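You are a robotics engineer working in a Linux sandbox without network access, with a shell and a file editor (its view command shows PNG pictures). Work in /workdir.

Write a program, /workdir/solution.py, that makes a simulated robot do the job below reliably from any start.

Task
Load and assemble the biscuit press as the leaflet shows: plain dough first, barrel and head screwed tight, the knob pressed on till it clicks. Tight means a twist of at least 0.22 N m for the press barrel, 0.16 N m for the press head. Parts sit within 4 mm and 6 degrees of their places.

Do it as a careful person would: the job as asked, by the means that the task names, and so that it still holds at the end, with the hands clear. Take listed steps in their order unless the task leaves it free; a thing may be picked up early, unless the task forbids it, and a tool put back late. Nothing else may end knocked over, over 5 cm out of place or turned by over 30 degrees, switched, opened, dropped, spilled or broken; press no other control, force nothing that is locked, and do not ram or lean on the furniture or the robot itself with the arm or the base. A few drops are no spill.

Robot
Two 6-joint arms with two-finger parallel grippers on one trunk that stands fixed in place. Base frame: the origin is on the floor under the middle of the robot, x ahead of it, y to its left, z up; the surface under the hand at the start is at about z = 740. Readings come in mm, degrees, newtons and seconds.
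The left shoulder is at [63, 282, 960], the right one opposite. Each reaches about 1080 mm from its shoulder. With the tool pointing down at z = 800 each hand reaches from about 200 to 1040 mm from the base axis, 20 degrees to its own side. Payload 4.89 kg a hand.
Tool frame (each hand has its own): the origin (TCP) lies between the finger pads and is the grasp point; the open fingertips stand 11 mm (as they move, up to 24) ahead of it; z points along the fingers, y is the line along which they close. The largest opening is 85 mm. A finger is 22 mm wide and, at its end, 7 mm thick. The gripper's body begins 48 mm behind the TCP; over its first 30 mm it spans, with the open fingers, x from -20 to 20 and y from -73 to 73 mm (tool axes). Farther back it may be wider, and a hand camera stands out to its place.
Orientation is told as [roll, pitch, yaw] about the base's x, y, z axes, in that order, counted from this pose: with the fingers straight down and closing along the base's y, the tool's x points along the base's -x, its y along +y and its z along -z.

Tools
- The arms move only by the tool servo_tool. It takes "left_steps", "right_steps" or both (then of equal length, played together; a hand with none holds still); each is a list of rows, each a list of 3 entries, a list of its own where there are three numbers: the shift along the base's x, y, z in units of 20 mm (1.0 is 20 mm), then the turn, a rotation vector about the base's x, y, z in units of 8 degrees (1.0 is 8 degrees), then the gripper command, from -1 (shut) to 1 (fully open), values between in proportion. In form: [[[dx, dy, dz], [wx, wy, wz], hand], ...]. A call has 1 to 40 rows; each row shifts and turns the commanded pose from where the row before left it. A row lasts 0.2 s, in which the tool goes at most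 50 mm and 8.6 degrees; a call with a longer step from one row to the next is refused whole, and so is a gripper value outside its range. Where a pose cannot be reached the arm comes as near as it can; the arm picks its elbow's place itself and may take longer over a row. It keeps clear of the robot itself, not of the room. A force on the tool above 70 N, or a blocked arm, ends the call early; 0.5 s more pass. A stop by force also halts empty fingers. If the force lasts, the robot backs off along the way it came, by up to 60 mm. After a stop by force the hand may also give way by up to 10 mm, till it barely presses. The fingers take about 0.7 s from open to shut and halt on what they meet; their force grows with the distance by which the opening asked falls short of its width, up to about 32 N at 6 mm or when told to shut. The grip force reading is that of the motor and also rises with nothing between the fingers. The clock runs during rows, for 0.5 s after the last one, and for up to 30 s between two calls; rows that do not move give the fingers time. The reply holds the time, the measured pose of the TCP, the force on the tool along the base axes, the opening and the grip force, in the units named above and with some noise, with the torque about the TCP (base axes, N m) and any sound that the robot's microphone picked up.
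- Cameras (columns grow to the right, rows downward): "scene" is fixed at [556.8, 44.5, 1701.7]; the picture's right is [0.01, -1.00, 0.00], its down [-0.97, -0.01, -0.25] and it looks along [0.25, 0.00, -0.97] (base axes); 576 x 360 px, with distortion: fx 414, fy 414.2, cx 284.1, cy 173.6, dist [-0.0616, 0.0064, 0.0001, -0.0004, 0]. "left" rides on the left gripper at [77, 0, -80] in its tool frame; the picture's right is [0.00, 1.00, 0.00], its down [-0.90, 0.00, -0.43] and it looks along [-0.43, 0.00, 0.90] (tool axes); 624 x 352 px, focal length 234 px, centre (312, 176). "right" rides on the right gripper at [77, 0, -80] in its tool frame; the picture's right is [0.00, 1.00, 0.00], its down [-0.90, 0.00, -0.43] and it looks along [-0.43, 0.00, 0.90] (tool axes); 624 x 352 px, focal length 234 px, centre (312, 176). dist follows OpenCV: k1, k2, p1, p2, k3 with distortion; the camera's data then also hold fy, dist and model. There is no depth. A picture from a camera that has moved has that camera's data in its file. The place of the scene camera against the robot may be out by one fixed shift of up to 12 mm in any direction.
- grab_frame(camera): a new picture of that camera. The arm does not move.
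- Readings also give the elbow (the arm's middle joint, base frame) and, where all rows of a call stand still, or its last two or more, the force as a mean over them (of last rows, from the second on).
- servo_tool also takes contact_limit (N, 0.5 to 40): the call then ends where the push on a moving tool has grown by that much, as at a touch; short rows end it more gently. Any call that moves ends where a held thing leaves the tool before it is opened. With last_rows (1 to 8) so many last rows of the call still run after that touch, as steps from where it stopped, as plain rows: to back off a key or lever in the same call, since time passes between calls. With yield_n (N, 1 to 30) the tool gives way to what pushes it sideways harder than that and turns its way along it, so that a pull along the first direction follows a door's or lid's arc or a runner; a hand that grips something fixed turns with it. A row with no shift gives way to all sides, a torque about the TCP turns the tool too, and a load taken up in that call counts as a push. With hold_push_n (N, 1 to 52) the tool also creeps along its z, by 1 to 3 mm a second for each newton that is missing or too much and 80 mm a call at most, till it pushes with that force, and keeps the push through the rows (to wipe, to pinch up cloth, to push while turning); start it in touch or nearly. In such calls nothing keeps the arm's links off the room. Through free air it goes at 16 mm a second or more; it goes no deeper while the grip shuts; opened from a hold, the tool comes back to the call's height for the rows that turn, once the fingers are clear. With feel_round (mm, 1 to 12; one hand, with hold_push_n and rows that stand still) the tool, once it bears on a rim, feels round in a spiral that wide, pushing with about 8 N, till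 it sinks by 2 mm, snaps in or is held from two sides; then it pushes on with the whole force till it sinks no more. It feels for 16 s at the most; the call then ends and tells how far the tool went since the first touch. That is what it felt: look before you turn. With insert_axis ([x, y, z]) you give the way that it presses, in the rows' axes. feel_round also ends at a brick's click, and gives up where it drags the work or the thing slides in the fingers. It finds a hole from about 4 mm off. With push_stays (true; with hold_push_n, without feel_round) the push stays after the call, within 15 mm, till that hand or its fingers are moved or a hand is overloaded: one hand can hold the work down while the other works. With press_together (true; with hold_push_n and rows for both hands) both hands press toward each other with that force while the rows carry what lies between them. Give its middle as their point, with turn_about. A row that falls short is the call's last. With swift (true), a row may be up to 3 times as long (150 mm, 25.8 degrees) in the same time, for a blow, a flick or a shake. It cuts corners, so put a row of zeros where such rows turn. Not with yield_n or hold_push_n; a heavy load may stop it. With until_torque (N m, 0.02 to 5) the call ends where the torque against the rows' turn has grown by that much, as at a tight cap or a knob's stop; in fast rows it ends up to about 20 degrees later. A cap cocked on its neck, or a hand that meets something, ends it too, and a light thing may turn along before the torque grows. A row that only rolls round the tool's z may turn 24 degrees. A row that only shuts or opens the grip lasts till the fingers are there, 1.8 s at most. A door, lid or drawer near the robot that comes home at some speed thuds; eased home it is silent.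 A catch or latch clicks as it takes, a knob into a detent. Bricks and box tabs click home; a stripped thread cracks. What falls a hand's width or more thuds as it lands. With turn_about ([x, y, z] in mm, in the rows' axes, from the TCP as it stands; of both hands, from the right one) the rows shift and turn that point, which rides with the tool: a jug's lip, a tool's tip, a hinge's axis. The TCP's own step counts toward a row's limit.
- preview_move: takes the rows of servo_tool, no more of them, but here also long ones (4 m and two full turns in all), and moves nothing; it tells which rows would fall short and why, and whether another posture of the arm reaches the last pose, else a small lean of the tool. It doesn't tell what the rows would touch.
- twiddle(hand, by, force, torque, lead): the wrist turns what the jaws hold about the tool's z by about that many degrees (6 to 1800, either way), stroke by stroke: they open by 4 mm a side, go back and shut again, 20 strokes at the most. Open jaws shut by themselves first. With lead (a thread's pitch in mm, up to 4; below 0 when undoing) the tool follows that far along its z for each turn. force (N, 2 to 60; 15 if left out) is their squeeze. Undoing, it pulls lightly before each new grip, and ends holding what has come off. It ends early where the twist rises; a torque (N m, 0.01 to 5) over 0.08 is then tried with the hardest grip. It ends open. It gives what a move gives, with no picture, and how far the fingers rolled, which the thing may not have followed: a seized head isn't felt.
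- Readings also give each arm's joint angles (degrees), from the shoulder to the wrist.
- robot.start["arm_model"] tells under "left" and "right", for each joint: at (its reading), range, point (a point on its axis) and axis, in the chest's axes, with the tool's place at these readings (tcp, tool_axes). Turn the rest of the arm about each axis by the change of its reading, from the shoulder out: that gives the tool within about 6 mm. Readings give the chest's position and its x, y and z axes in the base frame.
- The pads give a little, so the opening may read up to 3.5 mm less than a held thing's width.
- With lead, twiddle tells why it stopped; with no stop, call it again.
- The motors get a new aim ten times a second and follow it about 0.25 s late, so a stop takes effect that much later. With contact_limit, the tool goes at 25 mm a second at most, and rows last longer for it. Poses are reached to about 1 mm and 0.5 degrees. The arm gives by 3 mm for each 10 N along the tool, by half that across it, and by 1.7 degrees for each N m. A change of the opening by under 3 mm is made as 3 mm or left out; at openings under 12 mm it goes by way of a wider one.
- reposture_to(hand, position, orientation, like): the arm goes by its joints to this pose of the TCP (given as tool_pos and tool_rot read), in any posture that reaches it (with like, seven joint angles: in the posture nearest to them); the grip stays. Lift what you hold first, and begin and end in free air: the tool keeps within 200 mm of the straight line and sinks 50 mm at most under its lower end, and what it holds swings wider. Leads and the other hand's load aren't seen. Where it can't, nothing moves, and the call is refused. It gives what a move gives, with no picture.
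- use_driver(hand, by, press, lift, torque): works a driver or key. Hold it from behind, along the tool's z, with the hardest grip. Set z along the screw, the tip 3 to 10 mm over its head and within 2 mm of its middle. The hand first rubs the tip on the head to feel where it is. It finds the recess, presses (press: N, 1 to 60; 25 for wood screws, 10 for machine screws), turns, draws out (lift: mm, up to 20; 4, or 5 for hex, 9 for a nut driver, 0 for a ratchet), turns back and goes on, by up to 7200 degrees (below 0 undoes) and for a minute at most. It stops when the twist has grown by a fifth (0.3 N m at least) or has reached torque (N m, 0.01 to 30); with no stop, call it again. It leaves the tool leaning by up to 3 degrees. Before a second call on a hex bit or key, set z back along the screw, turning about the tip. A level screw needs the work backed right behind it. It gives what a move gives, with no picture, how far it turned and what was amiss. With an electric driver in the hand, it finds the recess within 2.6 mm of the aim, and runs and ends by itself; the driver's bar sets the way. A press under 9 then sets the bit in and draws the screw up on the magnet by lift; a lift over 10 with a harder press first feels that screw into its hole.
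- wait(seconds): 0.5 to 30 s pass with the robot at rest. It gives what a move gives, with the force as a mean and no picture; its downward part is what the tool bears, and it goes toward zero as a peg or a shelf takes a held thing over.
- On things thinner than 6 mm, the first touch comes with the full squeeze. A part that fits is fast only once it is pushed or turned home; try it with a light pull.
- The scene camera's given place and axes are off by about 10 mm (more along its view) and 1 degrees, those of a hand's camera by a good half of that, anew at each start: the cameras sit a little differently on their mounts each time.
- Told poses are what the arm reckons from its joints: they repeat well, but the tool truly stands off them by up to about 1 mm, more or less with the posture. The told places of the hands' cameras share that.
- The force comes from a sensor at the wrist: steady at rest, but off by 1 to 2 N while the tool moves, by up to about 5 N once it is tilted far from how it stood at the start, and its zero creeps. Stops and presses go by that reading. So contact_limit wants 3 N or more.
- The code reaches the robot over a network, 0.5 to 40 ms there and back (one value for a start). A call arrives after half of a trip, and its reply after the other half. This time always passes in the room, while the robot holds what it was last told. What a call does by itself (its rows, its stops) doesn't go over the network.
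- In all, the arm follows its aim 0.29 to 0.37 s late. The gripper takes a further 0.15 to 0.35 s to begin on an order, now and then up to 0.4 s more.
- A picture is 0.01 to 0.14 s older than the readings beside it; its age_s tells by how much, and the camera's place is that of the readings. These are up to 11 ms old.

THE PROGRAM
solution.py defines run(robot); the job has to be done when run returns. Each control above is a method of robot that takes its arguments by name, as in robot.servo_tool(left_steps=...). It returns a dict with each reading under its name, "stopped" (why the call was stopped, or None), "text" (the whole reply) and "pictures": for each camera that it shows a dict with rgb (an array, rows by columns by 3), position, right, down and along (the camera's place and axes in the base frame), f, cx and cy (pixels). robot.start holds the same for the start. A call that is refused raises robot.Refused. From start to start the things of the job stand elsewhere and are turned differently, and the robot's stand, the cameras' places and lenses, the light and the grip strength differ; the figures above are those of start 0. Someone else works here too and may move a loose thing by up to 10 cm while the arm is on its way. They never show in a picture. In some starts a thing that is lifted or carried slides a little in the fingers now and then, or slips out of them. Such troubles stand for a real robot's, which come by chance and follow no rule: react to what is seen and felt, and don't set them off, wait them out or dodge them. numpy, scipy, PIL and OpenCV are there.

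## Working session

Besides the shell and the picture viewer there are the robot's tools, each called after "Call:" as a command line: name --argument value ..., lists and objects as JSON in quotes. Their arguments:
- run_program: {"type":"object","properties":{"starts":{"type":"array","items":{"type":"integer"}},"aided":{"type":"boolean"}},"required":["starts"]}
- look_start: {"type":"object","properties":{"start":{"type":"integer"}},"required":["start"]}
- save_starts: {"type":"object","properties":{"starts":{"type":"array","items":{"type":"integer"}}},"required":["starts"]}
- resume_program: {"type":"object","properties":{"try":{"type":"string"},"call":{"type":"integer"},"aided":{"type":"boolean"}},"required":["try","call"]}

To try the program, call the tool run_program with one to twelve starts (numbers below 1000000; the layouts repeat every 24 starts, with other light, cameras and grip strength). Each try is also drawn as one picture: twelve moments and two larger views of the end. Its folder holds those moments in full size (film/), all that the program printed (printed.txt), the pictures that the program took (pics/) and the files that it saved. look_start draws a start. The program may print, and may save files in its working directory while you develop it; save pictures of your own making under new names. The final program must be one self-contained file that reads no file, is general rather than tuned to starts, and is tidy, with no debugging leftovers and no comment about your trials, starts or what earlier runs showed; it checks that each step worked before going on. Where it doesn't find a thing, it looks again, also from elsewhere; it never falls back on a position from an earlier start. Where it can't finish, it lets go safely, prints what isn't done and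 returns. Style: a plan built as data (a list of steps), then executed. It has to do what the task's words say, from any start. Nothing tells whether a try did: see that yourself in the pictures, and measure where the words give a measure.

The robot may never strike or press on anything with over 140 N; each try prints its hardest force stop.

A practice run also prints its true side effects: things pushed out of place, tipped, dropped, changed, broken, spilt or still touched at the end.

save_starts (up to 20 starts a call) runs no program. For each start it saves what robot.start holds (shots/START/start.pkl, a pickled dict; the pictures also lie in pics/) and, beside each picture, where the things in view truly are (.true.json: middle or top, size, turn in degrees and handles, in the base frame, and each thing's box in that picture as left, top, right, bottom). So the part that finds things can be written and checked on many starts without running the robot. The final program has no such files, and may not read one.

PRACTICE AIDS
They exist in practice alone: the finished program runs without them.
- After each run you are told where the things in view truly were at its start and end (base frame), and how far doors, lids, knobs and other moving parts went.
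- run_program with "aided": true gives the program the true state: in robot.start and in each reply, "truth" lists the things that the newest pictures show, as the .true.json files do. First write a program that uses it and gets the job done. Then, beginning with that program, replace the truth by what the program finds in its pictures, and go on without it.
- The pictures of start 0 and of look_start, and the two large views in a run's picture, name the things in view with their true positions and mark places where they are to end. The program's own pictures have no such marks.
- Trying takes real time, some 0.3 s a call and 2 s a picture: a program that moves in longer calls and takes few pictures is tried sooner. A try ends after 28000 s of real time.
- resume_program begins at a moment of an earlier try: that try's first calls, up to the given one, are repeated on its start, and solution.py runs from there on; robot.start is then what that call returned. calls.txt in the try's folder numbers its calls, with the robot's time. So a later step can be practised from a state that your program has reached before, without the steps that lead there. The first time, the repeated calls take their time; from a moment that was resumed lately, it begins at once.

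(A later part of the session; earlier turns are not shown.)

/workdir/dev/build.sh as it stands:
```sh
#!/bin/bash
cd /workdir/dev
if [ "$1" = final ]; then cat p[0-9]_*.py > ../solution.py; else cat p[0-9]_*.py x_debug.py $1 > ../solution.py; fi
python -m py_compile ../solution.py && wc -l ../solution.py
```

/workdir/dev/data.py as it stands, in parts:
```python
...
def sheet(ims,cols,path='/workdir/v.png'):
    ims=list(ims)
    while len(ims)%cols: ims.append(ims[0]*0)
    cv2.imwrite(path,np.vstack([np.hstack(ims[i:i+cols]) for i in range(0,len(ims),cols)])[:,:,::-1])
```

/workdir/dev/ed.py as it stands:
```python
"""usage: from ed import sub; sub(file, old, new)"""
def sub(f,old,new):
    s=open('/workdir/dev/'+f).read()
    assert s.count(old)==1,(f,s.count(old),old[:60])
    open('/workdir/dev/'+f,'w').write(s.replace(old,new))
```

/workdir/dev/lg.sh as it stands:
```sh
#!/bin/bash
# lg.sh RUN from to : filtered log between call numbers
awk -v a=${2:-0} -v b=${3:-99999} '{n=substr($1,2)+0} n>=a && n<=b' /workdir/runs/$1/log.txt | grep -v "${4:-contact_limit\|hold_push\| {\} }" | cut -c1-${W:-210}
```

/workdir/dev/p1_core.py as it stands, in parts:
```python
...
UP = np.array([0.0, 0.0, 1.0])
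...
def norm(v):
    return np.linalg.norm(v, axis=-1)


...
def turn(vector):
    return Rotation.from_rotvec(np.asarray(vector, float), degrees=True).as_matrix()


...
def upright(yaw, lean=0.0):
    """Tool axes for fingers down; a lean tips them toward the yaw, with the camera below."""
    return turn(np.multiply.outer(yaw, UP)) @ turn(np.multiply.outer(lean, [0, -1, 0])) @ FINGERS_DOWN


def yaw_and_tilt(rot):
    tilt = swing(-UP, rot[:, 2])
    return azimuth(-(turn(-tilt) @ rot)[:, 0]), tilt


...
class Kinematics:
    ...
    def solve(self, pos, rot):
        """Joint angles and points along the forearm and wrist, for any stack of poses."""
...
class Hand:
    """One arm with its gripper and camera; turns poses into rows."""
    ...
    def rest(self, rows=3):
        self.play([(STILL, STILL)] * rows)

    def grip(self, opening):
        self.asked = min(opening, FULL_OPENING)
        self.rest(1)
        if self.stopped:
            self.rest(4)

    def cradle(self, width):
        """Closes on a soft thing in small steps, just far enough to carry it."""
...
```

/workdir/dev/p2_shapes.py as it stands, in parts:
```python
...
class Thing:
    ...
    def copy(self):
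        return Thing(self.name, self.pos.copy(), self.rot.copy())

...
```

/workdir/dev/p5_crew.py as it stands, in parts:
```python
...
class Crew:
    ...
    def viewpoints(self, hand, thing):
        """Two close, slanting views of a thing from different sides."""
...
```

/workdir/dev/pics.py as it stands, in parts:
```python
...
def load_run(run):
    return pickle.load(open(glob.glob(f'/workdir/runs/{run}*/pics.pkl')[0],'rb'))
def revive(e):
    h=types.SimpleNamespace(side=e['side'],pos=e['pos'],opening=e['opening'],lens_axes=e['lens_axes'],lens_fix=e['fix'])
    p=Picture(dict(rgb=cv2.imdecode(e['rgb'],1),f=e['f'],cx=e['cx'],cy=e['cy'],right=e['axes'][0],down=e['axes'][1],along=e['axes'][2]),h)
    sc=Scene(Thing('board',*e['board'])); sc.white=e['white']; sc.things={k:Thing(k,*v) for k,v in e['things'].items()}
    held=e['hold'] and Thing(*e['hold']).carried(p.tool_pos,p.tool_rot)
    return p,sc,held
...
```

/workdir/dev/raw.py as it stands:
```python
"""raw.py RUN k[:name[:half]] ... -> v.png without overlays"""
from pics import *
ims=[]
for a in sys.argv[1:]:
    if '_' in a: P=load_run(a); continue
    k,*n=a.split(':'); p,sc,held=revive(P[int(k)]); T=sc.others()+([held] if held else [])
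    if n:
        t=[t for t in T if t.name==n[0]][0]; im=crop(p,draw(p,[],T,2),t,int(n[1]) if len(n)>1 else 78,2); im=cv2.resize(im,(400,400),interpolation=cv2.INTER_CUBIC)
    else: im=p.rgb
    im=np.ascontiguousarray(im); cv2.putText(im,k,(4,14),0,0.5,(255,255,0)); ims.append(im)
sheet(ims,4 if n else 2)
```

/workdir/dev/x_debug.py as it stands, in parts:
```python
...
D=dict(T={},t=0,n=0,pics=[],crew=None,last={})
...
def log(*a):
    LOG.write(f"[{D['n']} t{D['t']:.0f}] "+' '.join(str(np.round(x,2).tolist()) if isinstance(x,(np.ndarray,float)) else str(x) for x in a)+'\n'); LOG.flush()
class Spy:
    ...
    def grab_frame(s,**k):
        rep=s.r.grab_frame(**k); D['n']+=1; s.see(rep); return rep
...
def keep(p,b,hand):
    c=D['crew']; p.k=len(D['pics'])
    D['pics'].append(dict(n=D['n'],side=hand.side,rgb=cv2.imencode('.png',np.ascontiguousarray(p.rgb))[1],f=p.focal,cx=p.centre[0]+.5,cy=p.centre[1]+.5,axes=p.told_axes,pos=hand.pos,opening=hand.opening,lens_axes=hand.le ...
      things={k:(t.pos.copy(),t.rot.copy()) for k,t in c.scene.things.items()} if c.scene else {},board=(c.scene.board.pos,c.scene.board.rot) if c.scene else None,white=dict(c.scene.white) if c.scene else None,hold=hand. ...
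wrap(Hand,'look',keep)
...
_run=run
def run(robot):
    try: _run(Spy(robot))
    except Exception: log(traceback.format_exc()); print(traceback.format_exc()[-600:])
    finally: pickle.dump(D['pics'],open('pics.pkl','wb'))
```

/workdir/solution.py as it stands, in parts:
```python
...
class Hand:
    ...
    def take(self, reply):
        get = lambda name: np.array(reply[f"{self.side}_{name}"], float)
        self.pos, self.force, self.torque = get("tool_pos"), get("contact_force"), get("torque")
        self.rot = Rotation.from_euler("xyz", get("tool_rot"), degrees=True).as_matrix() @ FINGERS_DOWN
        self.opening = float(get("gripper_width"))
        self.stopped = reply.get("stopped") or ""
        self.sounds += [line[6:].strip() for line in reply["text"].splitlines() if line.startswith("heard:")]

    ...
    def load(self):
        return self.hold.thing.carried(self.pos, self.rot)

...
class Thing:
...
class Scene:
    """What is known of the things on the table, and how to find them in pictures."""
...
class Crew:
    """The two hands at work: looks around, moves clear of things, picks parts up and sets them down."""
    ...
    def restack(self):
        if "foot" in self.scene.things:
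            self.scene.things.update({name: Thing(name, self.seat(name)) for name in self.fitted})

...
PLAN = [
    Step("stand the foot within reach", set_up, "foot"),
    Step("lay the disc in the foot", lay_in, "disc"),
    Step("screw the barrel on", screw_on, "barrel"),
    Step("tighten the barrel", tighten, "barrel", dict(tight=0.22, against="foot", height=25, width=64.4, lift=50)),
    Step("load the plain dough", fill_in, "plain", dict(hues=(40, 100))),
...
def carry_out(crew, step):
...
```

```bash
cd /workdir/dev && python - <<'EOF'
from ed import sub
sub('x_debug.py','''def run(robot):
    try: _run(Spy(robot))''','''def run(robot):
    if 'arm_model' in robot.start: pickle.dump({**robot.start,'pictures':{k:{**p,'rgb':None} for k,p in robot.start['pictures'].items()}},open('start.pkl','wb'))
    try: _run(Spy(robot))''')
sub('x_debug.py',"white=dict(c.scene.white) if c.scene else None,","white=dict(c.scene.white) if c.scene else None,fitted=list(c.fitted),site=c.site,tops=dict(c.scene.tops) if c.scene else None,")
EOF
cat > res.py <<'EOF'
"""res.py RUN call step [extra.py]: builds solution.py so that it goes on at PLAN[step] from a resumed call (hands empty)."""
import sys,pickle,glob,base64,os,subprocess
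run,call,step=sys.argv[1],int(sys.argv[2]),int(sys.argv[3])
d=f'/workdir/runs/{run}'; P=[e for e in pickle.load(open(d+'/pics.pkl','rb'))]
old=[e for e in P if e['n']<=call]; new=[e for e in P if e['n']>call]
st=pickle.load(open(d+'/start.pkl' if os.path.exists(d+'/start.pkl') else f"/workdir/shots/{run.split('start')[1]}/start.pkl",'rb'))
st['pictures']={k:{**p,'rgb':None} for k,p in st['pictures'].items()}; st.pop('truth',None)
e=(new+old[-1:])[0]
S=dict(start=st,things=e['things'],board=e['board'],white=e['white'],site=e.get('site'),tops=e.get('tops'),fix={x['side']:x['fix'] for x in old+new[:1]},axes={x['side']:x['lens_axes'] for x in P})
open('/workdir/dev/x_res.py','w').write(f'''
import base64
S=pickle.loads(base64.b64decode({base64.b64encode(pickle.dumps(S))!r}))
def resumed(robot):
    now=robot.start; robot=Spy(robot); robot.start=S['start']; c=Crew(robot); D['n']={call}
    pickle.dump(S['start'],open('start.pkl','wb'))
    for h in c.hands: h.take(now); h.asked=h.opening; h.lens_fix=S['fix'][h.side]
    c.scene=Scene(Thing('board',*S['board'])); c.scene.white=S['white']; c.scene.things={{k:Thing(k,*v) for k,v in S['things'].items()}}
    c.site=S['site']; c.scene.tops=S['tops'] or c.scene.tops; c.fitted=list(dict.fromkeys(s.part for s in PLAN[1:{step}])); c.restack()
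    return c
def go(c):
    for s in PLAN[{step}:{step}+{os.environ.get("STEPS",99)}]:
        if not carry_out(c,s): break
        print('done',s.words)
def run(robot):
    try: go(resumed(robot))
    except Exception: log(traceback.format_exc()); print(traceback.format_exc()[-600:])
    finally: pickle.dump(D['pics'],open('pics.pkl','wb'))
'''+(open(sys.argv[4]).read() if len(sys.argv)>4 else ''))
subprocess.run(['/workdir/dev/build.sh','x_res.py'])
EOF
cd /workdir; dev/lg.sh 047_start8 380 460 ' load \|press pic' | head -24; dev/lg.sh 047_start6 740 1000 'hold_push\|limit.*\[\]$\| load \|press pic' | grep -B3 -A1 TROUBLE
```

```text
[382 t507]     l 4 [0.0, 0.0, 0.0] {'hold_push_n': 12.0} [768.3, 3.8, 866.2] F [-2.6, 1.2, 12.9] T -0.02 w 48.0 32.2  []
[383 t514]     l 32 [0.0, 0.0, 0.0] {'hold_push_n': 12.0, 'until_torque': 0.15} [768.3, 4.0, 863.8] F [-2.7, 0.7, 12.4] T 0.03 w 48.0 32.3  []
[388 t524]     l 4 [0.0, 0.0, 0.0] {'hold_push_n': 12.0} [767.4, 4.1, 860.8] F [-2.9, 1.3, 12.8] T 0.02 w 48.8 32.8  []
[389 t531]     l 32 [0.0, 0.0, 0.0] {'hold_push_n': 12.0, 'until_torque': 0.15} [767.2, 3.5, 858.2] F [-2.6, 1.3, 10.5] T 0.04 w 48.8 32.2  []
[394 t541]     l 4 [0.0, 0.0, 0.0] {'hold_push_n': 12.0} [767.5, 3.9, 855.6] F [-3.5, 0.9, 12.6] T -0.02 w 48.8 32.6  []
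[395 t544]     l 32 [0.0, 0.0, 0.0] {'hold_push_n': 12.0, 'until_torque': 0.15} [768.6, 4.2, 854.2] F [-0.7, -0.7, -0.1] T -0.03 w 48.8 32.4 in row 15 (left hand): the torque grew by the amount asked; the com [
[397 t547] == end screw the barrel on True cpu 5s
[397 t547] steady left [771.55, 12.3, 829.31] -110 75 [4.0, 65.0, 53.0, 71.0, 22.0, 42.0]
[403 t557]   truth moved press barrel [769.0, 3.0, 859.0] [768.0, 4.0, 820.0] 0
[404 t561]     r 16 [-1.08, -0.39, -60.4] {'contact_limit': 5} [767.5, 4.3, 862.5] F [-0.4, 0.4, 1.0] T 0.02 w 65.2 0.0  []
[416 t575] steady left [770.86, 12.31, 829.3] -110 75 [4.0, 64.0, 53.0, 71.0, 22.0, 42.0]
[420 t586]     l 12 [-14.74, -40.79, -10.7] {'contact_limit': 5} [771.2, 12.8, 830.3] F [1.0, 5.1, 2.2] T 0.04 w 85.2 0.0  []
[425 t592]     r 3 [0.0, 0.0, 0.0] {} [767.5, 4.4, 911.4] F [-1.4, 0.4, -6.2] T 0.39 w 48.4 32.3  []
[428 t600]     r 18 [0.0, 0.0, -54.0] {'contact_limit': 4} [768.2, 3.7, 863.2] F [-0.2, 0.5, -1.9] T 0.04 w 48.4 31.8 in row 18 (right hand): the force on the tool changed by as much as []
[433 t610] == end tighten the barrel True cpu 0s
[437 t621]     l 6 [0.36, 0.09, -226.93] {} [751.2, 341.6, 864.0] F [-0.3, 0.8, 0.5] T -0.02 w 85.2 0.2 in row 6 (left hand): the arm was blocked (forearm on something out ['heard: thud']
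[437 t621] !! TROUBLE <run_path>.Trouble: the left hand met something on its way
[441 t626] survey
[744 t1038]   truth moved press head [780.0, 4.0, 912.0] [781.0, 4.0, 874.0] 0
[757 t1054] steady right [777.01, -7.35, 833.14] 70 75 [5.0, 65.0, 82.0, 205.0, 29.0, 151.0]
[767 t1072]     r 1 [0.01, -0.45, -4.36] {} [777.8, -7.2, 837.7] F [0.3, 0.5, 0.5] T 0.06 w 79.0 0.0 in row 1 (right hand): the arm was blocked (forearm on something ou []
[771 t1079] !! TROUBLE <run_path>.Trouble: the right hand met something on its way
[775 t1084] survey
--
[817 t1148] steady right [776.98, -7.45, 833.19] 70 75 [5.0, 65.0, 82.0, 205.0, 29.0, 151.0]
[836 t1182] steady right [776.66, -7.22, 833.17] 70 75 [5.0, 65.0, 82.0, 205.0, 29.0, 151.0]
[842 t1196]     r 1 [-0.74, 0.38, -2.83] {} [778.2, -8.4, 832.7] F [1.0, -0.2, -0.1] T 0.19 w 79.0 0.1 in row 1 (right hand): the arm was blocked; the commanded pose is n []
[846 t1202] !! TROUBLE <run_path>.Trouble: the right hand met something on its way
[850 t1207] survey
```

```bash
cd /workdir; grep -i "blocked" runs/047_start8/calls.txt runs/047_start6/calls.txt | cut -c1-260 | head; grep "blocked" runs/047_start8/log.txt | cut -c1-120; python - <<'EOF'
import pickle,numpy as np
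for s in (8,6):
    st=pickle.load(open(f'/workdir/shots/{s}/start.pkl','rb')); print(st['chest position'])
m=st['arm_model']['left']; print(np.round(m['point']).tolist(), m['at'], m['range'])
EOF
```

```text
[437 t621]     l 6 [0.36, 0.09, -226.93] {} [751.2, 341.6, 864.0] F [-0.3, 0.8, 0.5] T -0.02 w 85.2 0.2 in row 6 (left h
[487 t706]     l 6 [-0.56, -0.06, -227.03] {} [750.7, 342.0, 861.1] F [-0.5, 1.0, 0.5] T -0.02 w 85.2 0.0 in row 6 (left
[537 t788]     l 6 [-0.24, 0.34, -226.03] {} [748.4, 347.8, 873.7] F [-0.6, 0.6, 0.9] T 0.01 w 85.2 0.0 in row 6 (left h
[587 t872]     l 6 [0.54, 0.05, -226.12] {} [749.0, 347.5, 874.7] F [-0.3, -0.1, 0.8] T 0.03 w 85.2 0.1 in row 6 (left h
[638 t954]     l 6 [-0.55, 0.38, -226.53] {} [748.9, 353.6, 847.6] F [-1.7, 0.6, -2.7] T 0.05 w 85.2 0.1 in row 6 (left 
[0.1, 0.1, 959.9]
[0.0, -0.1, 959.9]
[[60.0, 420.0, 0.0], [66.0, 282.0, 0.0], [66.0, 282.0, 0.0], [205.0, 419.0, 400.0], [586.0, 434.0, 311.0], [591.0, 307.0, 311.0], [691.0, 311.0, 210.0]] [-2.27, 19.86, 0.0, 83.28, 103.09, 90.0, -2.37] [[-170.0, 170.0], [-95.0, 112.0], [0.0, 0.0], [2.0, 164.0], [-66.0, 273.0], [-170.0, 170.0], [-175.0, 175.0]]
```

View /workdir/runs/047_start8/film.png

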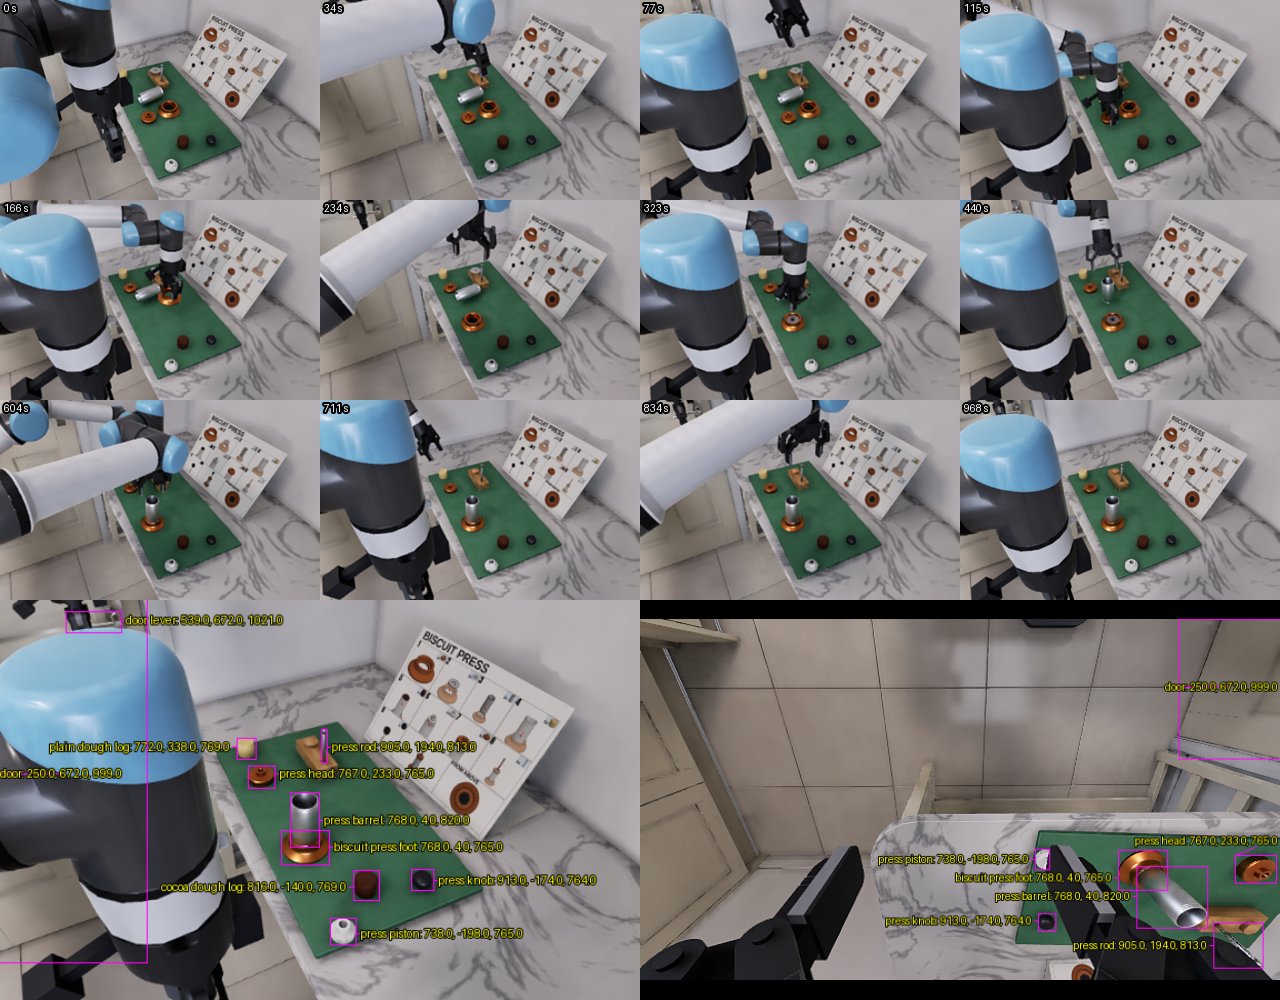

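```bash
cd /workdir/dev; cat > /tmp/a.py <<'EOF'
import sys; sys.path.insert(0,'/workdir/dev')
from pics import *
np.set_printoptions(suppress=True,linewidth=200)
P=load_run('047_start8'); e=[e for e in P if e['n']<437][-1]; p,sc,_=revive(e)
st=pickle.load(open('/workdir/shots/8/start.pkl','rb'))
class R: start=st
c=Crew(R); c.scene=sc; h=c.hands[0]; h.pos=np.array([500,366,1060.])
for pos,rot in c.viewpoints(h,sc.things['plain']):
    j,l=h.kin.solve(pos,rot); print(pos.round(),np.round(yaw_and_tilt(rot)[0]),norm(yaw_and_tilt(rot)[1]).round(),j.round(),l.round().tolist())
print(sc.board.pos)
h=c.hands[1]; j,l=h.kin.solve(np.array([777.8,-7.2,837.7]),upright(250,-75)); print(j.round(),l.round().tolist())
ims=[cv2.resize(cv2.imread(f'/workdir/shots/{s}/pics/000_scene.png')[...,::-1],(576,360)) for s in (8,6)]
for s,k in (('047_start8',1),('047_start8',2),('047_start6',6),('047_start6',7)):
    ims.append(cv2.resize(cv2.imdecode(load_run(s)[k]['rgb'],1),(576,360)))
sheet(ims,2)
EOF
python /tmp/a.py
```

```text
[751. 360. 833.] -45.0 30.0 [-15.  34. 105. 155.  64. -57.] [[476.0, 533.0, 1089.0], [531.0, 574.0, 1015.0], [551.0, 501.0, 1015.0], [554.0, 415.0, 1010.0], [610.0, 431.0, 1026.0], [658.0, 453.0, 1060.0], [687.0, 424.0, 991.0]]
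[757. 312. 833.] 60.0 30.0 [  7.  40.  93. 145. 117.  64.] [[545.0, 361.0, 1087.0], [619.0, 377.0, 1021.0], [610.0, 302.0, 1021.0], [580.0, 221.0, 1016.0], [639.0, 214.0, 1030.0], [692.0, 198.0, 1060.0], [712.0, 233.0, 991.0]]
[858.77348733  76.02350783 739.98944234]
[  5.  65.  82. 204.  29. 151.] [[603.0, -370.0, 897.0], [659.0, -390.0, 816.0], [653.0, -315.0, 816.0], [634.0, -233.0, 799.0], [666.0, -230.0, 850.0], [691.0, -245.0, 906.0], [718.0, -172.0, 885.0]]
```

View /workdir/v.png

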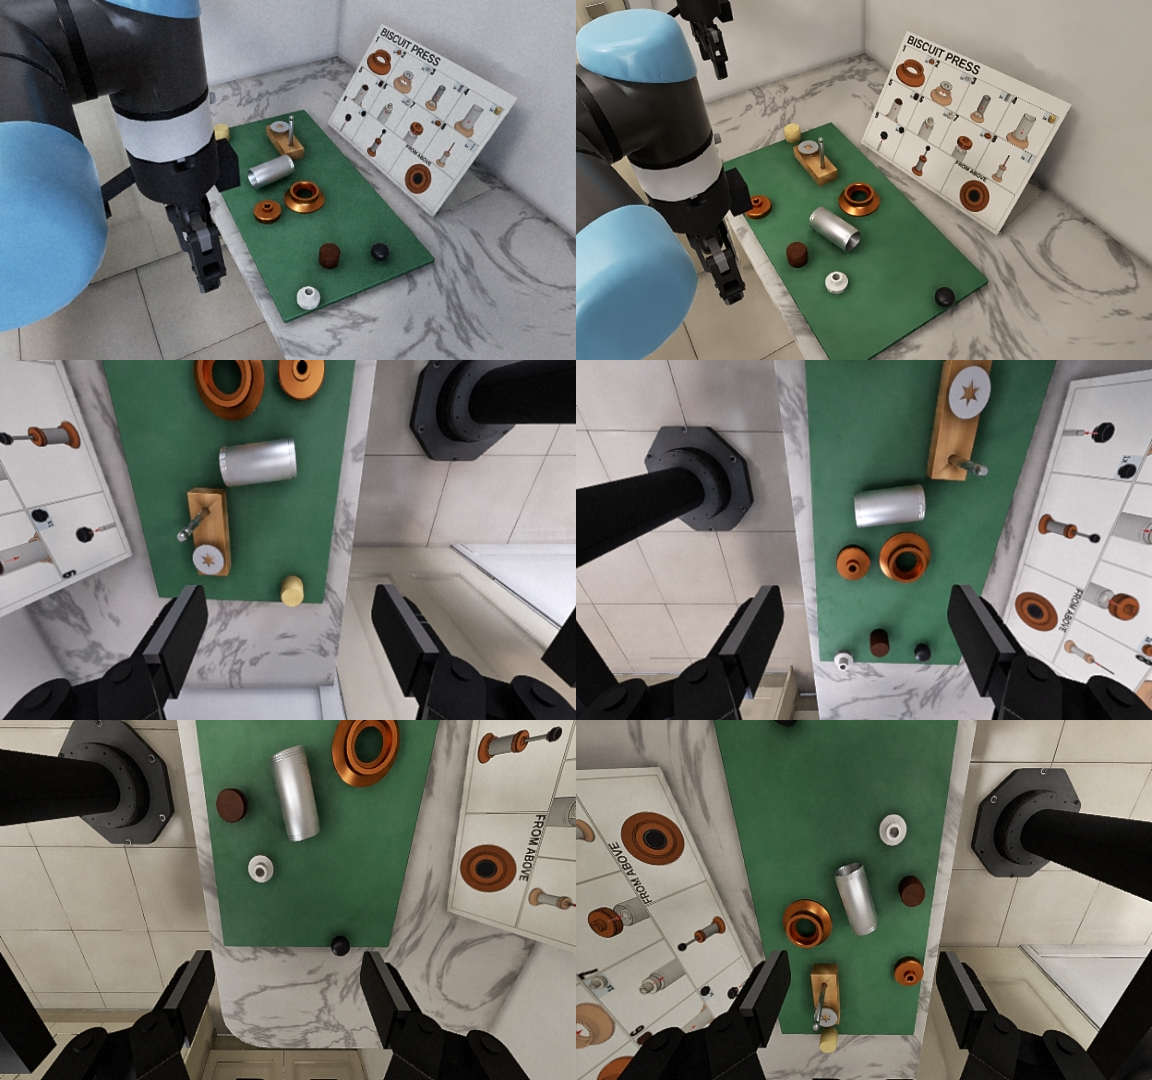

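```bash
cd /workdir; dev/lg.sh 047_start16 440 99999 'hold_push\|limit.*\[\]$\|press pic\|survey\|search piston' | head -24; echo; dev/lg.sh 047_start20 0 130 xx | head -14; echo; grep -h "touch" runs/047_*/log.txt | awk '{printf $4" "$5"; "}'
```

```text
[513 t779] search cocoa [87] 2 [884.0, -287.0, 760.0] err [-0.3, -0.4, 1.0] tilt 90.4/93 m=0.48 1.3s
[513 t779] pick cocoa right [882.32, -297.68, 770.21] yaw 82 slant 45 lean -45.0 open 56.6 cost 48.48
[531 t803]     r 1 [0.0, 0.0, 0.0] {} [882.3, -296.9, 770.0] F [1.1, 2.2, 0.2] T 0.11 w 35.5 0.0 in row 1 (right hand): the held thing left the tool; the commanded  []
[535 t808]   load cocoa pic 90 seen-exp [-2.03, -0.05, 3.87] [-0.01, -0.81, -0.01] true-exp [0.76, -0.27, 0.59] 93 col 0.77
[538 t810] !! TROUBLE <run_path>.Trouble: the cocoa is not between the fingers
[585 t877] search cocoa [92] 10 [886.0, -275.0, 758.0] err [-0.1, 1.3, -1.5] tilt 0.0/93 m=0.37 3.7s
[637 t972] search cocoa [113] 2 MISSING 1.2s
[677 t1030] search cocoa [115] 10 [886.0, -273.0, 760.0] err [-0.1, 3.5, 1.2] tilt 90.0/93 m=0.58 1.6s
[728 t1123] search cocoa [136] 2 [887.0, -276.0, 758.0] err [1.2, 0.4, -1.5] tilt 0.0/93 m=0.31 1.3s
[728 t1123] pick cocoa right [887.17, -275.61, 780.56] yaw 0 slant 0 lean 0.0 open 56.6 cost 1.08
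[732 t1129] !! TROUBLE <run_path>.Trouble: the cocoa is no longer where it was seen
[780 t1196] search cocoa [139] 10 [886.0, -275.0, 758.0] err [-0.0, 1.3, -1.5] tilt 0.0/93 m=0.40 3.3s
[830 t1285] search cocoa [160] 2 [883.0, -275.0, 760.0] err [-3.5, 1.2, 1.2] tilt 90.2/93 m=0.38 1.1s
[830 t1285] pick cocoa right [880.71, -284.95, 770.43] yaw 80 slant 45 lean -45.0 open 56.6 cost 48.08
[843 t1304]   load cocoa pic 163 seen-exp [-3.08, -0.05, 4.82] [-0.01, -1.61, -0.01] true-exp [-1.07, -0.45, 2.7] 93 col 0.73
[846 t1308] !! TROUBLE <run_path>.Trouble: the cocoa is not between the fingers
[892 t1373] search cocoa [165] 10 [885.0, -274.0, 758.0] err [0.1, 0.8, -1.5] tilt 0.0/93 m=0.39 3.5s
[943 t1464] search cocoa [186] 2 [886.0, -276.0, 757.0] err [1.1, -0.6, -1.5] tilt 0.0/93 m=0.32 1.2s
[943 t1464] pick cocoa right [886.15, -275.56, 780.56] yaw 0 slant 0 lean 0.0 open 56.6 cost 1.03
[947 t1469] !! TROUBLE <run_path>.Trouble: the cocoa is no longer where it was seen
[951 t1475] == end load the cocoa dough False cpu 161s

[0 t0] survey
[43 t57] search foot [0] 10 [807.0, -32.0, 765.0] err [-9.5, 8.7, 0.5] tilt 0.0/0 m=0.39 9.0s
[43 t57] search holder [0] 10 [880.0, 185.0, 767.0] err [-8.0, 7.7, -5.0] tilt 0.0/0 m=0.37 3.0s
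[43 t57] search head [0] 10 [721.0, 78.0, 765.0] err [-7.7, 9.1, -0.0] tilt 0.0/0 m=0.39 6.6s
[43 t57] search plain [0] 10 [804.0, 260.0, 769.0] err [-6.2, 8.5, 0.5] tilt 0.0/0 m=0.59 1.1s
[43 t57] search cocoa [0] 10 MISSING 3.1s
[43 t57] search knob [0] 10 MISSING 4.4s
[43 t57] search barrel [0] 10 [843.0, 75.0, 776.0] err [-8.1, 8.0, 0.1] tilt 90.0/90 m=0.51 2.8s
[43 t57] search disc [0] 10 [880.0, 215.0, 793.0] err [-6.7, 8.1, -0.0] tilt 0.0/0 m=0.51 1.0s
[43 t57] search rod [0] 10 MISSING 6.5s
[43 t57] search piston [0] 10 [968.0, -104.0, 765.0] err [-9.5, 6.8, 0.0] tilt 0.0/0 m=0.38 4.9s
[61 t107] search cocoa [0] 15 MISSING 5.5s
[61 t107] search knob [0] 15 MISSING 5.7s
[61 t107] search rod [0] 15 [887.0, 148.0, 813.0] err [-1.1, 11.0, -0.0] tilt 0.5/0 m=0.30 8.4s

disc 0.77; disc 0.38; piston -1.87; disc -0.33; disc 0.95; disc 1.24; piston -3.17; disc 0.35; piston -1.9; disc 1.71; disc 1.51; disc 1.71; disc 1.51; disc 1.71; disc 1.71; disc -0.54; piston -1.34; disc -0.75; piston -1.15; disc 0.15; disc 0.0; piston -0.22; 
```

```bash
cd /workdir; dev/lg.sh 047_start16 425 540 'press pic\|search piston' | cut -c1-170 | grep -v survey | tail -22; cd dev; python raw.py 047_start16 73 88 89 90 91 163 2>&1 | tail -1
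```

```text
[513 t779] search cocoa [87] 2 [884.0, -287.0, 760.0] err [-0.3, -0.4, 1.0] tilt 90.4/93 m=0.48 1.3s
[513 t779] pick cocoa right [882.32, -297.68, 770.21] yaw 82 slant 45 lean -45.0 open 56.6 cost 48.48
[519 t790]     r 9 [-0.1, 0.34, -35.9] {'contact_limit': 5} [883.2, -297.4, 770.8] F [0.7, 1.9, 1.0] T 0.08 w 57.1 0.0  []
[531 t803]     r 1 [0.0, 0.0, 0.0] {} [882.3, -296.9, 770.0] F [1.1, 2.2, 0.2] T 0.11 w 35.5 0.0 in row 1 (right hand): the held thing left the tool; the commanded  []
[535 t808]   load cocoa pic 90 seen-exp [-2.03, -0.05, 3.87] [-0.01, -0.81, -0.01] true-exp [0.76, -0.27, 0.59] 93 col 0.77
[538 t810] !! TROUBLE <run_path>.Trouble: the cocoa is not between the fingers
```

View /workdir/v.png

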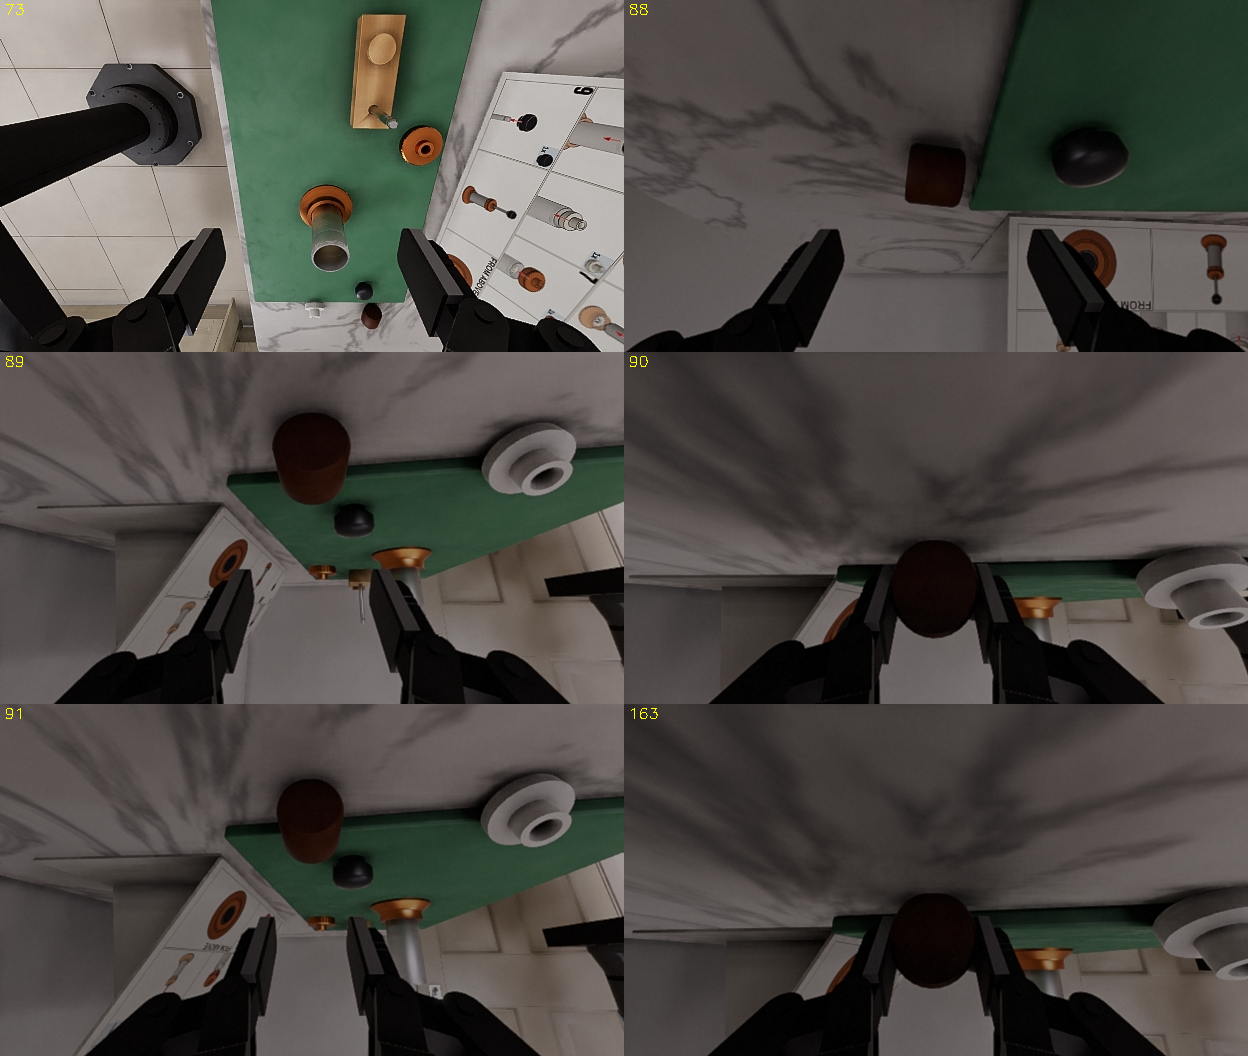

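```bash
cd /workdir; dev/lg.sh 047_start16 395 440 'press pic\|search piston' | cut -c1-170 | grep -v survey | tail -16; cat > dev/x_t2.py <<'EOF'
def go(c):
    h=c.hands[1]; rot=h.rot.copy(); home=h.pos.copy(); z=rot[:,2]
    def tr():
        t=h.robot.grab_frame(camera='right')['truth']; t=t.get('things',t) if isinstance(t,dict) else t
        o=[o for o in t if 'cocoa' in o['name']][0]; return np.round((np.array(o['centre'])-h.tips)@h.rot,1).tolist(),o['tilt']
    for extra,w in ((6,40.6),(3,40.6),(0,40.6)):
        h.grip(56); h.go(home+extra*z,rot,stride=5); h.cradle(w); out=[extra,h.opening,tr()]
        h.go(h.pos+20*UP,rot,stride=12); out+=[tr()]; h.robot.wait(seconds=10); out+=[tr()]
        h.go(h.pos+40*UP,rot,stride=12); out+=[tr()]
        h.go(h.pos,turn(-90*rot[:,1])@rot) if (turn(-90*rot[:,1])@rot)[2,2]<0 else h.go(h.pos,turn(90*rot[:,1])@rot)
        out+=[tr()]; h.robot.wait(seconds=10); out+=[tr()]; h.go(h.pos,rot); h.go(home+extra*z,rot,stride=8); print(*out)
    h.grip(56)
EOF
cd dev; python res.py 047_start16 520 5 x_t2.py
```

```text
[400 t597] search cocoa [63] 2 [884.0, -300.0, 760.0] err [-1.0, -0.9, 0.9] tilt 90.2/93 m=0.55 0.7s
[400 t597] pick cocoa right [883.4, -310.24, 770.15] yaw 86 slant 45 lean -45.0 open 56.6 cost 48.36
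[406 t609]     r 9 [-0.39, 0.07, -35.35] {'contact_limit': 5} [884.2, -308.7, 770.3] F [1.3, 2.1, 0.3] T 0.15 w 56.4 0.1  []
[414 t621] !! TROUBLE <run_path>.Trouble: the jaws do not come to rest
[424 t635]   truth moved cocoa dough log [885.0, -299.0, 759.0] [884.0, -287.0, 759.0] 93
1816 ../solution.py
```

Call:
resume_program --try "047_start16" --call 520 --aided true

```text
start 16: the program ran to its end; ended at 805 s after 9 calls; force stops 0; side effects: press cocoa is still touched; picture: runs/048_start16/film.png
truly, at the start (base frame, mm): biscuit press foot middle [833.0, 12.0, 765.0], turned 94.0 degrees; star disc middle [832.0, 237.0, 793.0], turned -90.0 degrees; plain dough log middle [681.0, -32.0, 769.0], turned 32.0 degrees; cocoa dough log middle [885.0, -299.0, 759.0], turned -160.0 degrees; press piston middle [757.0, -266.0, 760.0], turned -120.0 degrees; press rod middle [832.0, 167.0, 813.0], turned -90.0 degrees; press barrel middle [752.0, 117.0, 802.0], turned -90.0 degrees; press head middle [915.0, 110.0, 765.0], turned 12.0 degrees; press knob middle [858.0, -199.0, 764.0], turned -145.0 degrees; beech holder middle [832.0, 207.0, 772.0], turned -90.0 degrees; green prep board middle [791.0, 47.0, 746.0], turned -90.0 degrees
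truly, at the end (base frame, mm): biscuit press foot middle [776.0, -6.0, 765.0], turned 80.0 degrees; star disc middle [776.0, -6.0, 769.0], turned -108.0 degrees; plain dough log middle [776.0, -6.0, 788.0], turned 26.0 degrees; cocoa dough log middle [884.0, -287.0, 759.0], turned -167.0 degrees; press piston middle [757.0, -266.0, 760.0], turned -120.0 degrees; press rod middle [832.0, 167.0, 813.0], turned -90.0 degrees; press barrel middle [776.0, -6.0, 820.0], turned 36.0 degrees; press head middle [915.0, 110.0, 765.0], turned 12.0 degrees; press knob middle [858.0, -200.0, 764.0], turned -145.0 degrees; door lever middle [489.0, 672.0, 1021.0], turned to -0.0 degrees (shut 0.0, open 40.0); green prep board middle [792.0, 47.0, 746.0], turned -90.0 degrees; biscuit press leaflet middle [1093.0, -5.0, 873.0], turned -95.0 degrees
truly, parts that move: door lever turns from 0 (shut) to 40 (open) degrees: -0 at the start, -0 to -0 on the way, -0 at the end
Traceback (most recent call last):
  File "solution.py", line 1802, in run
    try: go(resumed(robot))
         ~~^^^^^^^^^^^^^^^^
  File "solution.py", line 1811, in go
    h.grip(56); h.go(home+extra*z,rot,stride=5); h.cradle(w); out=[extra,h.opening,tr()]
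                                                 ~~~~~~~~^^^
  File "solution.py", line 245, in cradle
    raise Trouble("the jaws do not come to rest")
<run_path>.Trouble: the jaws do not come to rest
```

```bash
cd /workdir; cat > dev/x_t2.py <<'EOF'
def go(c):
    h=c.hands[1]; rot=h.rot.copy(); home=h.pos.copy(); z=rot[:,2]; R=[0]
    t0=Hand.take
    def take(s,r): R[0]=r; t0(s,r)
    Hand.take=take
    st=lambda:f"{h.opening}/{R[0]['right_grasp_force']}"+'!'*bool(h.stopped)
    def g(w): h.asked=w; h.rest(1); return st()
    def r(): h.rest(3); return st()
    def tr():
        t=h.robot.grab_frame(camera='right')['truth']; t=t.get('things',t) if isinstance(t,dict) else t
        o=[o for o in t if 'cocoa' in o['name']][0]; return np.round((np.array(o['centre'])-h.tips)@h.rot,1).tolist(),o['tilt']
    for extra in (6,6,3,0):
        h.grip(56); h.go(home+extra*z,rot,stride=5); print(extra,tr(),g(42.6),g(39.2),g(35.8),*[r() for _ in range(5)],h.force,tr())
    h.grip(56)
EOF
cd dev; python res.py 047_start16 520 5 x_t2.py
```

```text
1818 ../solution.py
```

Call:
resume_program --try "047_start16" --call 520 --aided true

```text
start 16: the program ran to its end; ended at 846 s after 49 calls; force stops 0; side effects: press cocoa broken; picture: runs/049_start16/film.png
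truly, at the start (base frame, mm): biscuit press foot middle [833.0, 12.0, 765.0], turned 94.0 degrees; star disc middle [832.0, 237.0, 793.0], turned -90.0 degrees; plain dough log middle [681.0, -32.0, 769.0], turned 32.0 degrees; cocoa dough log middle [885.0, -299.0, 759.0], turned -160.0 degrees; press piston middle [757.0, -266.0, 760.0], turned -120.0 degrees; press rod middle [832.0, 167.0, 813.0], turned -90.0 degrees; press barrel middle [752.0, 117.0, 802.0], turned -90.0 degrees; press head middle [915.0, 110.0, 765.0], turned 12.0 degrees; press knob middle [858.0, -199.0, 764.0], turned -145.0 degrees; beech holder middle [832.0, 207.0, 772.0], turned -90.0 degrees; green prep board middle [791.0, 47.0, 746.0], turned -90.0 degrees
truly, at the end (base frame, mm): biscuit press foot middle [776.0, -6.0, 765.0], turned 80.0 degrees; cocoa dough log middle [883.0, -288.0, 759.0], turned -167.0 degrees; press piston middle [757.0, -266.0, 760.0], turned -120.0 degrees; press rod middle [832.0, 167.0, 813.0], turned -90.0 degrees; press barrel middle [776.0, -6.0, 820.0], turned 36.0 degrees; press head middle [915.0, 110.0, 765.0], turned 12.0 degrees; press knob middle [858.0, -200.0, 764.0], turned -145.0 degrees; door lever middle [489.0, 672.0, 1021.0], turned to -0.0 degrees (shut 0.0, open 40.0); green prep board middle [792.0, 47.0, 746.0], turned -90.0 degrees; biscuit press leaflet middle [1093.0, -5.0, 873.0], turned -95.0 degrees
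truly, parts that move: door lever turns from 0 (shut) to 40 (open) degrees: -0 at the start, -0 to -0 on the way, -0 at the end
6 ([0.9, -0.3, -11.0], 93) 42.5/0.1 39.6/0.4 34.3/3.4 34.3/3.7 34.3/3.6 34.3/3.3 34.3/3.7 34.3/3.3 [0.8 1.3 0.7] ([1.1, -0.3, -14.5], 93)
6 ([0.7, -0.4, -11.3], 93) 42.5/0.0 39.6/0.8 34.3/3.4 34.3/2.9 34.3/3.2 34.3/3.5 34.3/3.7 34.3/3.2 [0.8 1.8 1.4] ([0.5, -0.7, -14.6], 93)
3 ([0.2, -0.0, -7.7], 93) 42.5/0.2 39.6/0.8 34.3/3.5 34.3/2.9 34.3/4.1 34.3/3.0 34.3/4.0 34.3/3.4 [1.8 2.7 1.4] ([1.0, -0.3, -11.6], 93)
0 ([1.2, -1.3, -6.1], 93) 42.5/0.1 39.6/0.7 35.3/0.2! 35.5/0.9 36.0/0.8 35.5/0.6 35.5/0.6 35.5/0.7 [ 1.6  1.7 -0.5] ([1.7, -0.3, -8.7], 93)
```

```bash
cd /workdir; cat > dev/x_t2.py <<'EOF'
def go(c):
    h=c.hands[1]; rot=h.rot.copy(); home=h.pos.copy(); z=rot[:,2]; R=[0]
    t0=Hand.take
    def take(s,r): R[0]=r; t0(s,r)
    Hand.take=take
    st=lambda:f"{h.opening}/{R[0]['right_grasp_force']}"+'!'*bool(h.stopped)
    def g(w): h.asked=w; h.rest(1); return st()
    def r(): h.rest(3); return st()
    def tr():
        t=h.robot.grab_frame(camera='right')['truth']; t=t.get('things',t) if isinstance(t,dict) else t
        return [o for o in t if 'cocoa' in o['name']][0]
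    print(tr()); h.go(home+6*z,rot,stride=5); out=[]
    for k in range(25):
        g(52); g(42.6); g(39.2); out+=[g(35.8)]
    print(*out); g(52)
EOF
cd dev; python res.py 047_start16 520 5 x_t2.py
```

```text
1819 ../solution.py
```

Call:
resume_program --try "047_start16" --call 520 --aided true

```text
start 16: the program ran to its end; ended at 938 s after 103 calls; force stops 0; side effects: press cocoa broken; picture: runs/050_start16/film.png
truly, at the start (base frame, mm): biscuit press foot middle [833.0, 12.0, 765.0], turned 94.0 degrees; star disc middle [832.0, 237.0, 793.0], turned -90.0 degrees; plain dough log middle [681.0, -32.0, 769.0], turned 32.0 degrees; cocoa dough log middle [885.0, -299.0, 759.0], turned -160.0 degrees; press piston middle [757.0, -266.0, 760.0], turned -120.0 degrees; press rod middle [832.0, 167.0, 813.0], turned -90.0 degrees; press barrel middle [752.0, 117.0, 802.0], turned -90.0 degrees; press head middle [915.0, 110.0, 765.0], turned 12.0 degrees; press knob middle [858.0, -199.0, 764.0], turned -145.0 degrees; beech holder middle [832.0, 207.0, 772.0], turned -90.0 degrees; green prep board middle [791.0, 47.0, 746.0], turned -90.0 degrees
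truly, at the end (base frame, mm): biscuit press foot middle [776.0, -6.0, 765.0], turned 80.0 degrees; cocoa dough log middle [884.0, -288.0, 759.0], turned -168.0 degrees; press piston middle [757.0, -266.0, 760.0], turned -120.0 degrees; press rod middle [832.0, 167.0, 813.0], turned -90.0 degrees; press barrel middle [776.0, -6.0, 820.0], turned 36.0 degrees; press head middle [915.0, 110.0, 765.0], turned 12.0 degrees; press knob middle [858.0, -200.0, 764.0], turned -145.0 degrees; door lever middle [489.0, 672.0, 1021.0], turned to -0.0 degrees (shut 0.0, open 40.0); green prep board middle [792.0, 47.0, 746.0], turned -90.0 degrees; biscuit press leaflet middle [1093.0, -5.0, 873.0], turned -95.0 degrees
truly, parts that move: door lever turns from 0 (shut) to 40 (open) degrees: -0 at the start, -0 to -0 on the way, -0 at the end
{'name': 'cocoa dough log', 'centre': [884.0, -287.0, 759.0], 'size': [41.0, 41.0, 35.0], 'yaw': -167.0, 'tilt': 93, 'foot_top_z': [735.0, 783.0]}
34.3/3.5 34.3/3.4 34.3/3.3 34.3/3.1 35.5/0.1! 36.0/0.1 36.0/0.6 36.0/0.9 36.5/0.4 36.5/0.2 36.5/0.7 36.5/0.0 35.5/0.4 35.5/0.7 36.0/0.0 36.0/0.1 36.0/0.5 36.0/0.3 36.5/0.4 36.5/0.3 36.5/0.3 36.5/0.4 35.5/0.4 35.5/0.5 36.0/0.1
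```

```bash
cd /workdir; cat > dev/x_t2.py <<'EOF'
def go(c):
    h=c.hands[1]; rot=h.rot.copy(); home=h.pos.copy(); z=rot[:,2]; R=[0]
    t0=Hand.take
    def take(s,r): R[0]=r; t0(s,r)
    Hand.take=take
    st=lambda:f"{h.opening}/{R[0]['right_grasp_force']}"+'!'*bool(h.stopped)
    def g(w): h.asked=w; h.rest(1); return st()
    def tr():
        t=h.robot.grab_frame(camera='right')['truth']; t=t.get('things',t) if isinstance(t,dict) else t
        o=[o for o in t if 'cocoa' in o['name']][0]; return np.round((np.array(o['centre'])-h.tips)@h.rot,1).tolist(),o['tilt']
    for extra,w in ((6,38.4),(6,37.6),(0,37.6),(6,36.8),(0,36.8)):
        g(52); h.go(home+extra*z,rot,stride=5); out=[]
        for k in range(12):
            g(52); g(w+6.8); g(w+3.4); out+=[g(w)]
        print(extra,w,*out); out=[tr()]
        h.go(h.pos+8*UP,rot,stride=8); h.robot.wait(seconds=15); out+=[tr()]; h.go(home+extra*z,rot,stride=8); print('   ',*out)
    g(52)
EOF
cd dev; python res.py 047_start16 520 5 x_t2.py
```

```text
1821 ../solution.py
```

Call:
resume_program --try "047_start16" --call 520 --aided true

```text
start 16: the program ran to its end; ended at 864 s after 52 calls; force stops 0; side effects: press cocoa is still touched; picture: runs/051_start16/film.png
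truly, at the start (base frame, mm): biscuit press foot middle [833.0, 12.0, 765.0], turned 94.0 degrees; star disc middle [832.0, 237.0, 793.0], turned -90.0 degrees; plain dough log middle [681.0, -32.0, 769.0], turned 32.0 degrees; cocoa dough log middle [885.0, -299.0, 759.0], turned -160.0 degrees; press piston middle [757.0, -266.0, 760.0], turned -120.0 degrees; press rod middle [832.0, 167.0, 813.0], turned -90.0 degrees; press barrel middle [752.0, 117.0, 802.0], turned -90.0 degrees; press head middle [915.0, 110.0, 765.0], turned 12.0 degrees; press knob middle [858.0, -199.0, 764.0], turned -145.0 degrees; beech holder middle [832.0, 207.0, 772.0], turned -90.0 degrees; green prep board middle [791.0, 47.0, 746.0], turned -90.0 degrees
truly, at the end (base frame, mm): biscuit press foot middle [776.0, -6.0, 765.0], turned 80.0 degrees; cocoa dough log middle [884.0, -287.0, 763.0], turned -125.0 degrees; press piston middle [757.0, -266.0, 760.0], turned -120.0 degrees; press rod middle [832.0, 167.0, 813.0], turned -90.0 degrees; press barrel middle [776.0, -6.0, 820.0], turned 36.0 degrees; press head middle [915.0, 110.0, 765.0], turned 12.0 degrees; press knob middle [858.0, -200.0, 764.0], turned -145.0 degrees; door lever middle [489.0, 672.0, 1021.0], turned to -0.0 degrees (shut 0.0, open 40.0); green prep board middle [792.0, 47.0, 746.0], turned -90.0 degrees; biscuit press leaflet middle [1093.0, -5.0, 873.0], turned -95.0 degrees
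truly, parts that move: door lever turns from 0 (shut) to 40 (open) degrees: -0 at the start, -0 to -0 on the way, -0 at the end
6 38.4 38.4/0.7 38.9/0.1 37.2/1.3 37.2/1.2 38.4/1.1 38.4/0.9 38.9/0.8 37.2/1.5 37.2/1.3 37.2/1.2 37.2/1.1 37.2/1.2
Traceback (most recent call last):
  File "solution.py", line 1802, in run
    try: go(resumed(robot))
         ~~^^^^^^^^^^^^^^^^
  File "solution.py", line 1820, in go
    h.go(h.pos+8*UP,rot,stride=8); h.robot.wait(seconds=15); out+=[tr()]; h.go(home+extra*z,rot,stride=8); print('   ',*out)
                                   ^^^^^^^^^^^^
AttributeError: 'Spy' object has no attribute 'wait'
```

```bash
cd /workdir; sed -i 's/h.robot.wait(seconds=15)/out+=[tr()]; h.robot.r.wait(seconds=15)/; s/h.pos+8\*UP/h.pos+15*UP/' dev/x_t2.py; cd dev; python res.py 047_start16 520 5 x_t2.py
```

```text
1821 ../solution.py
```

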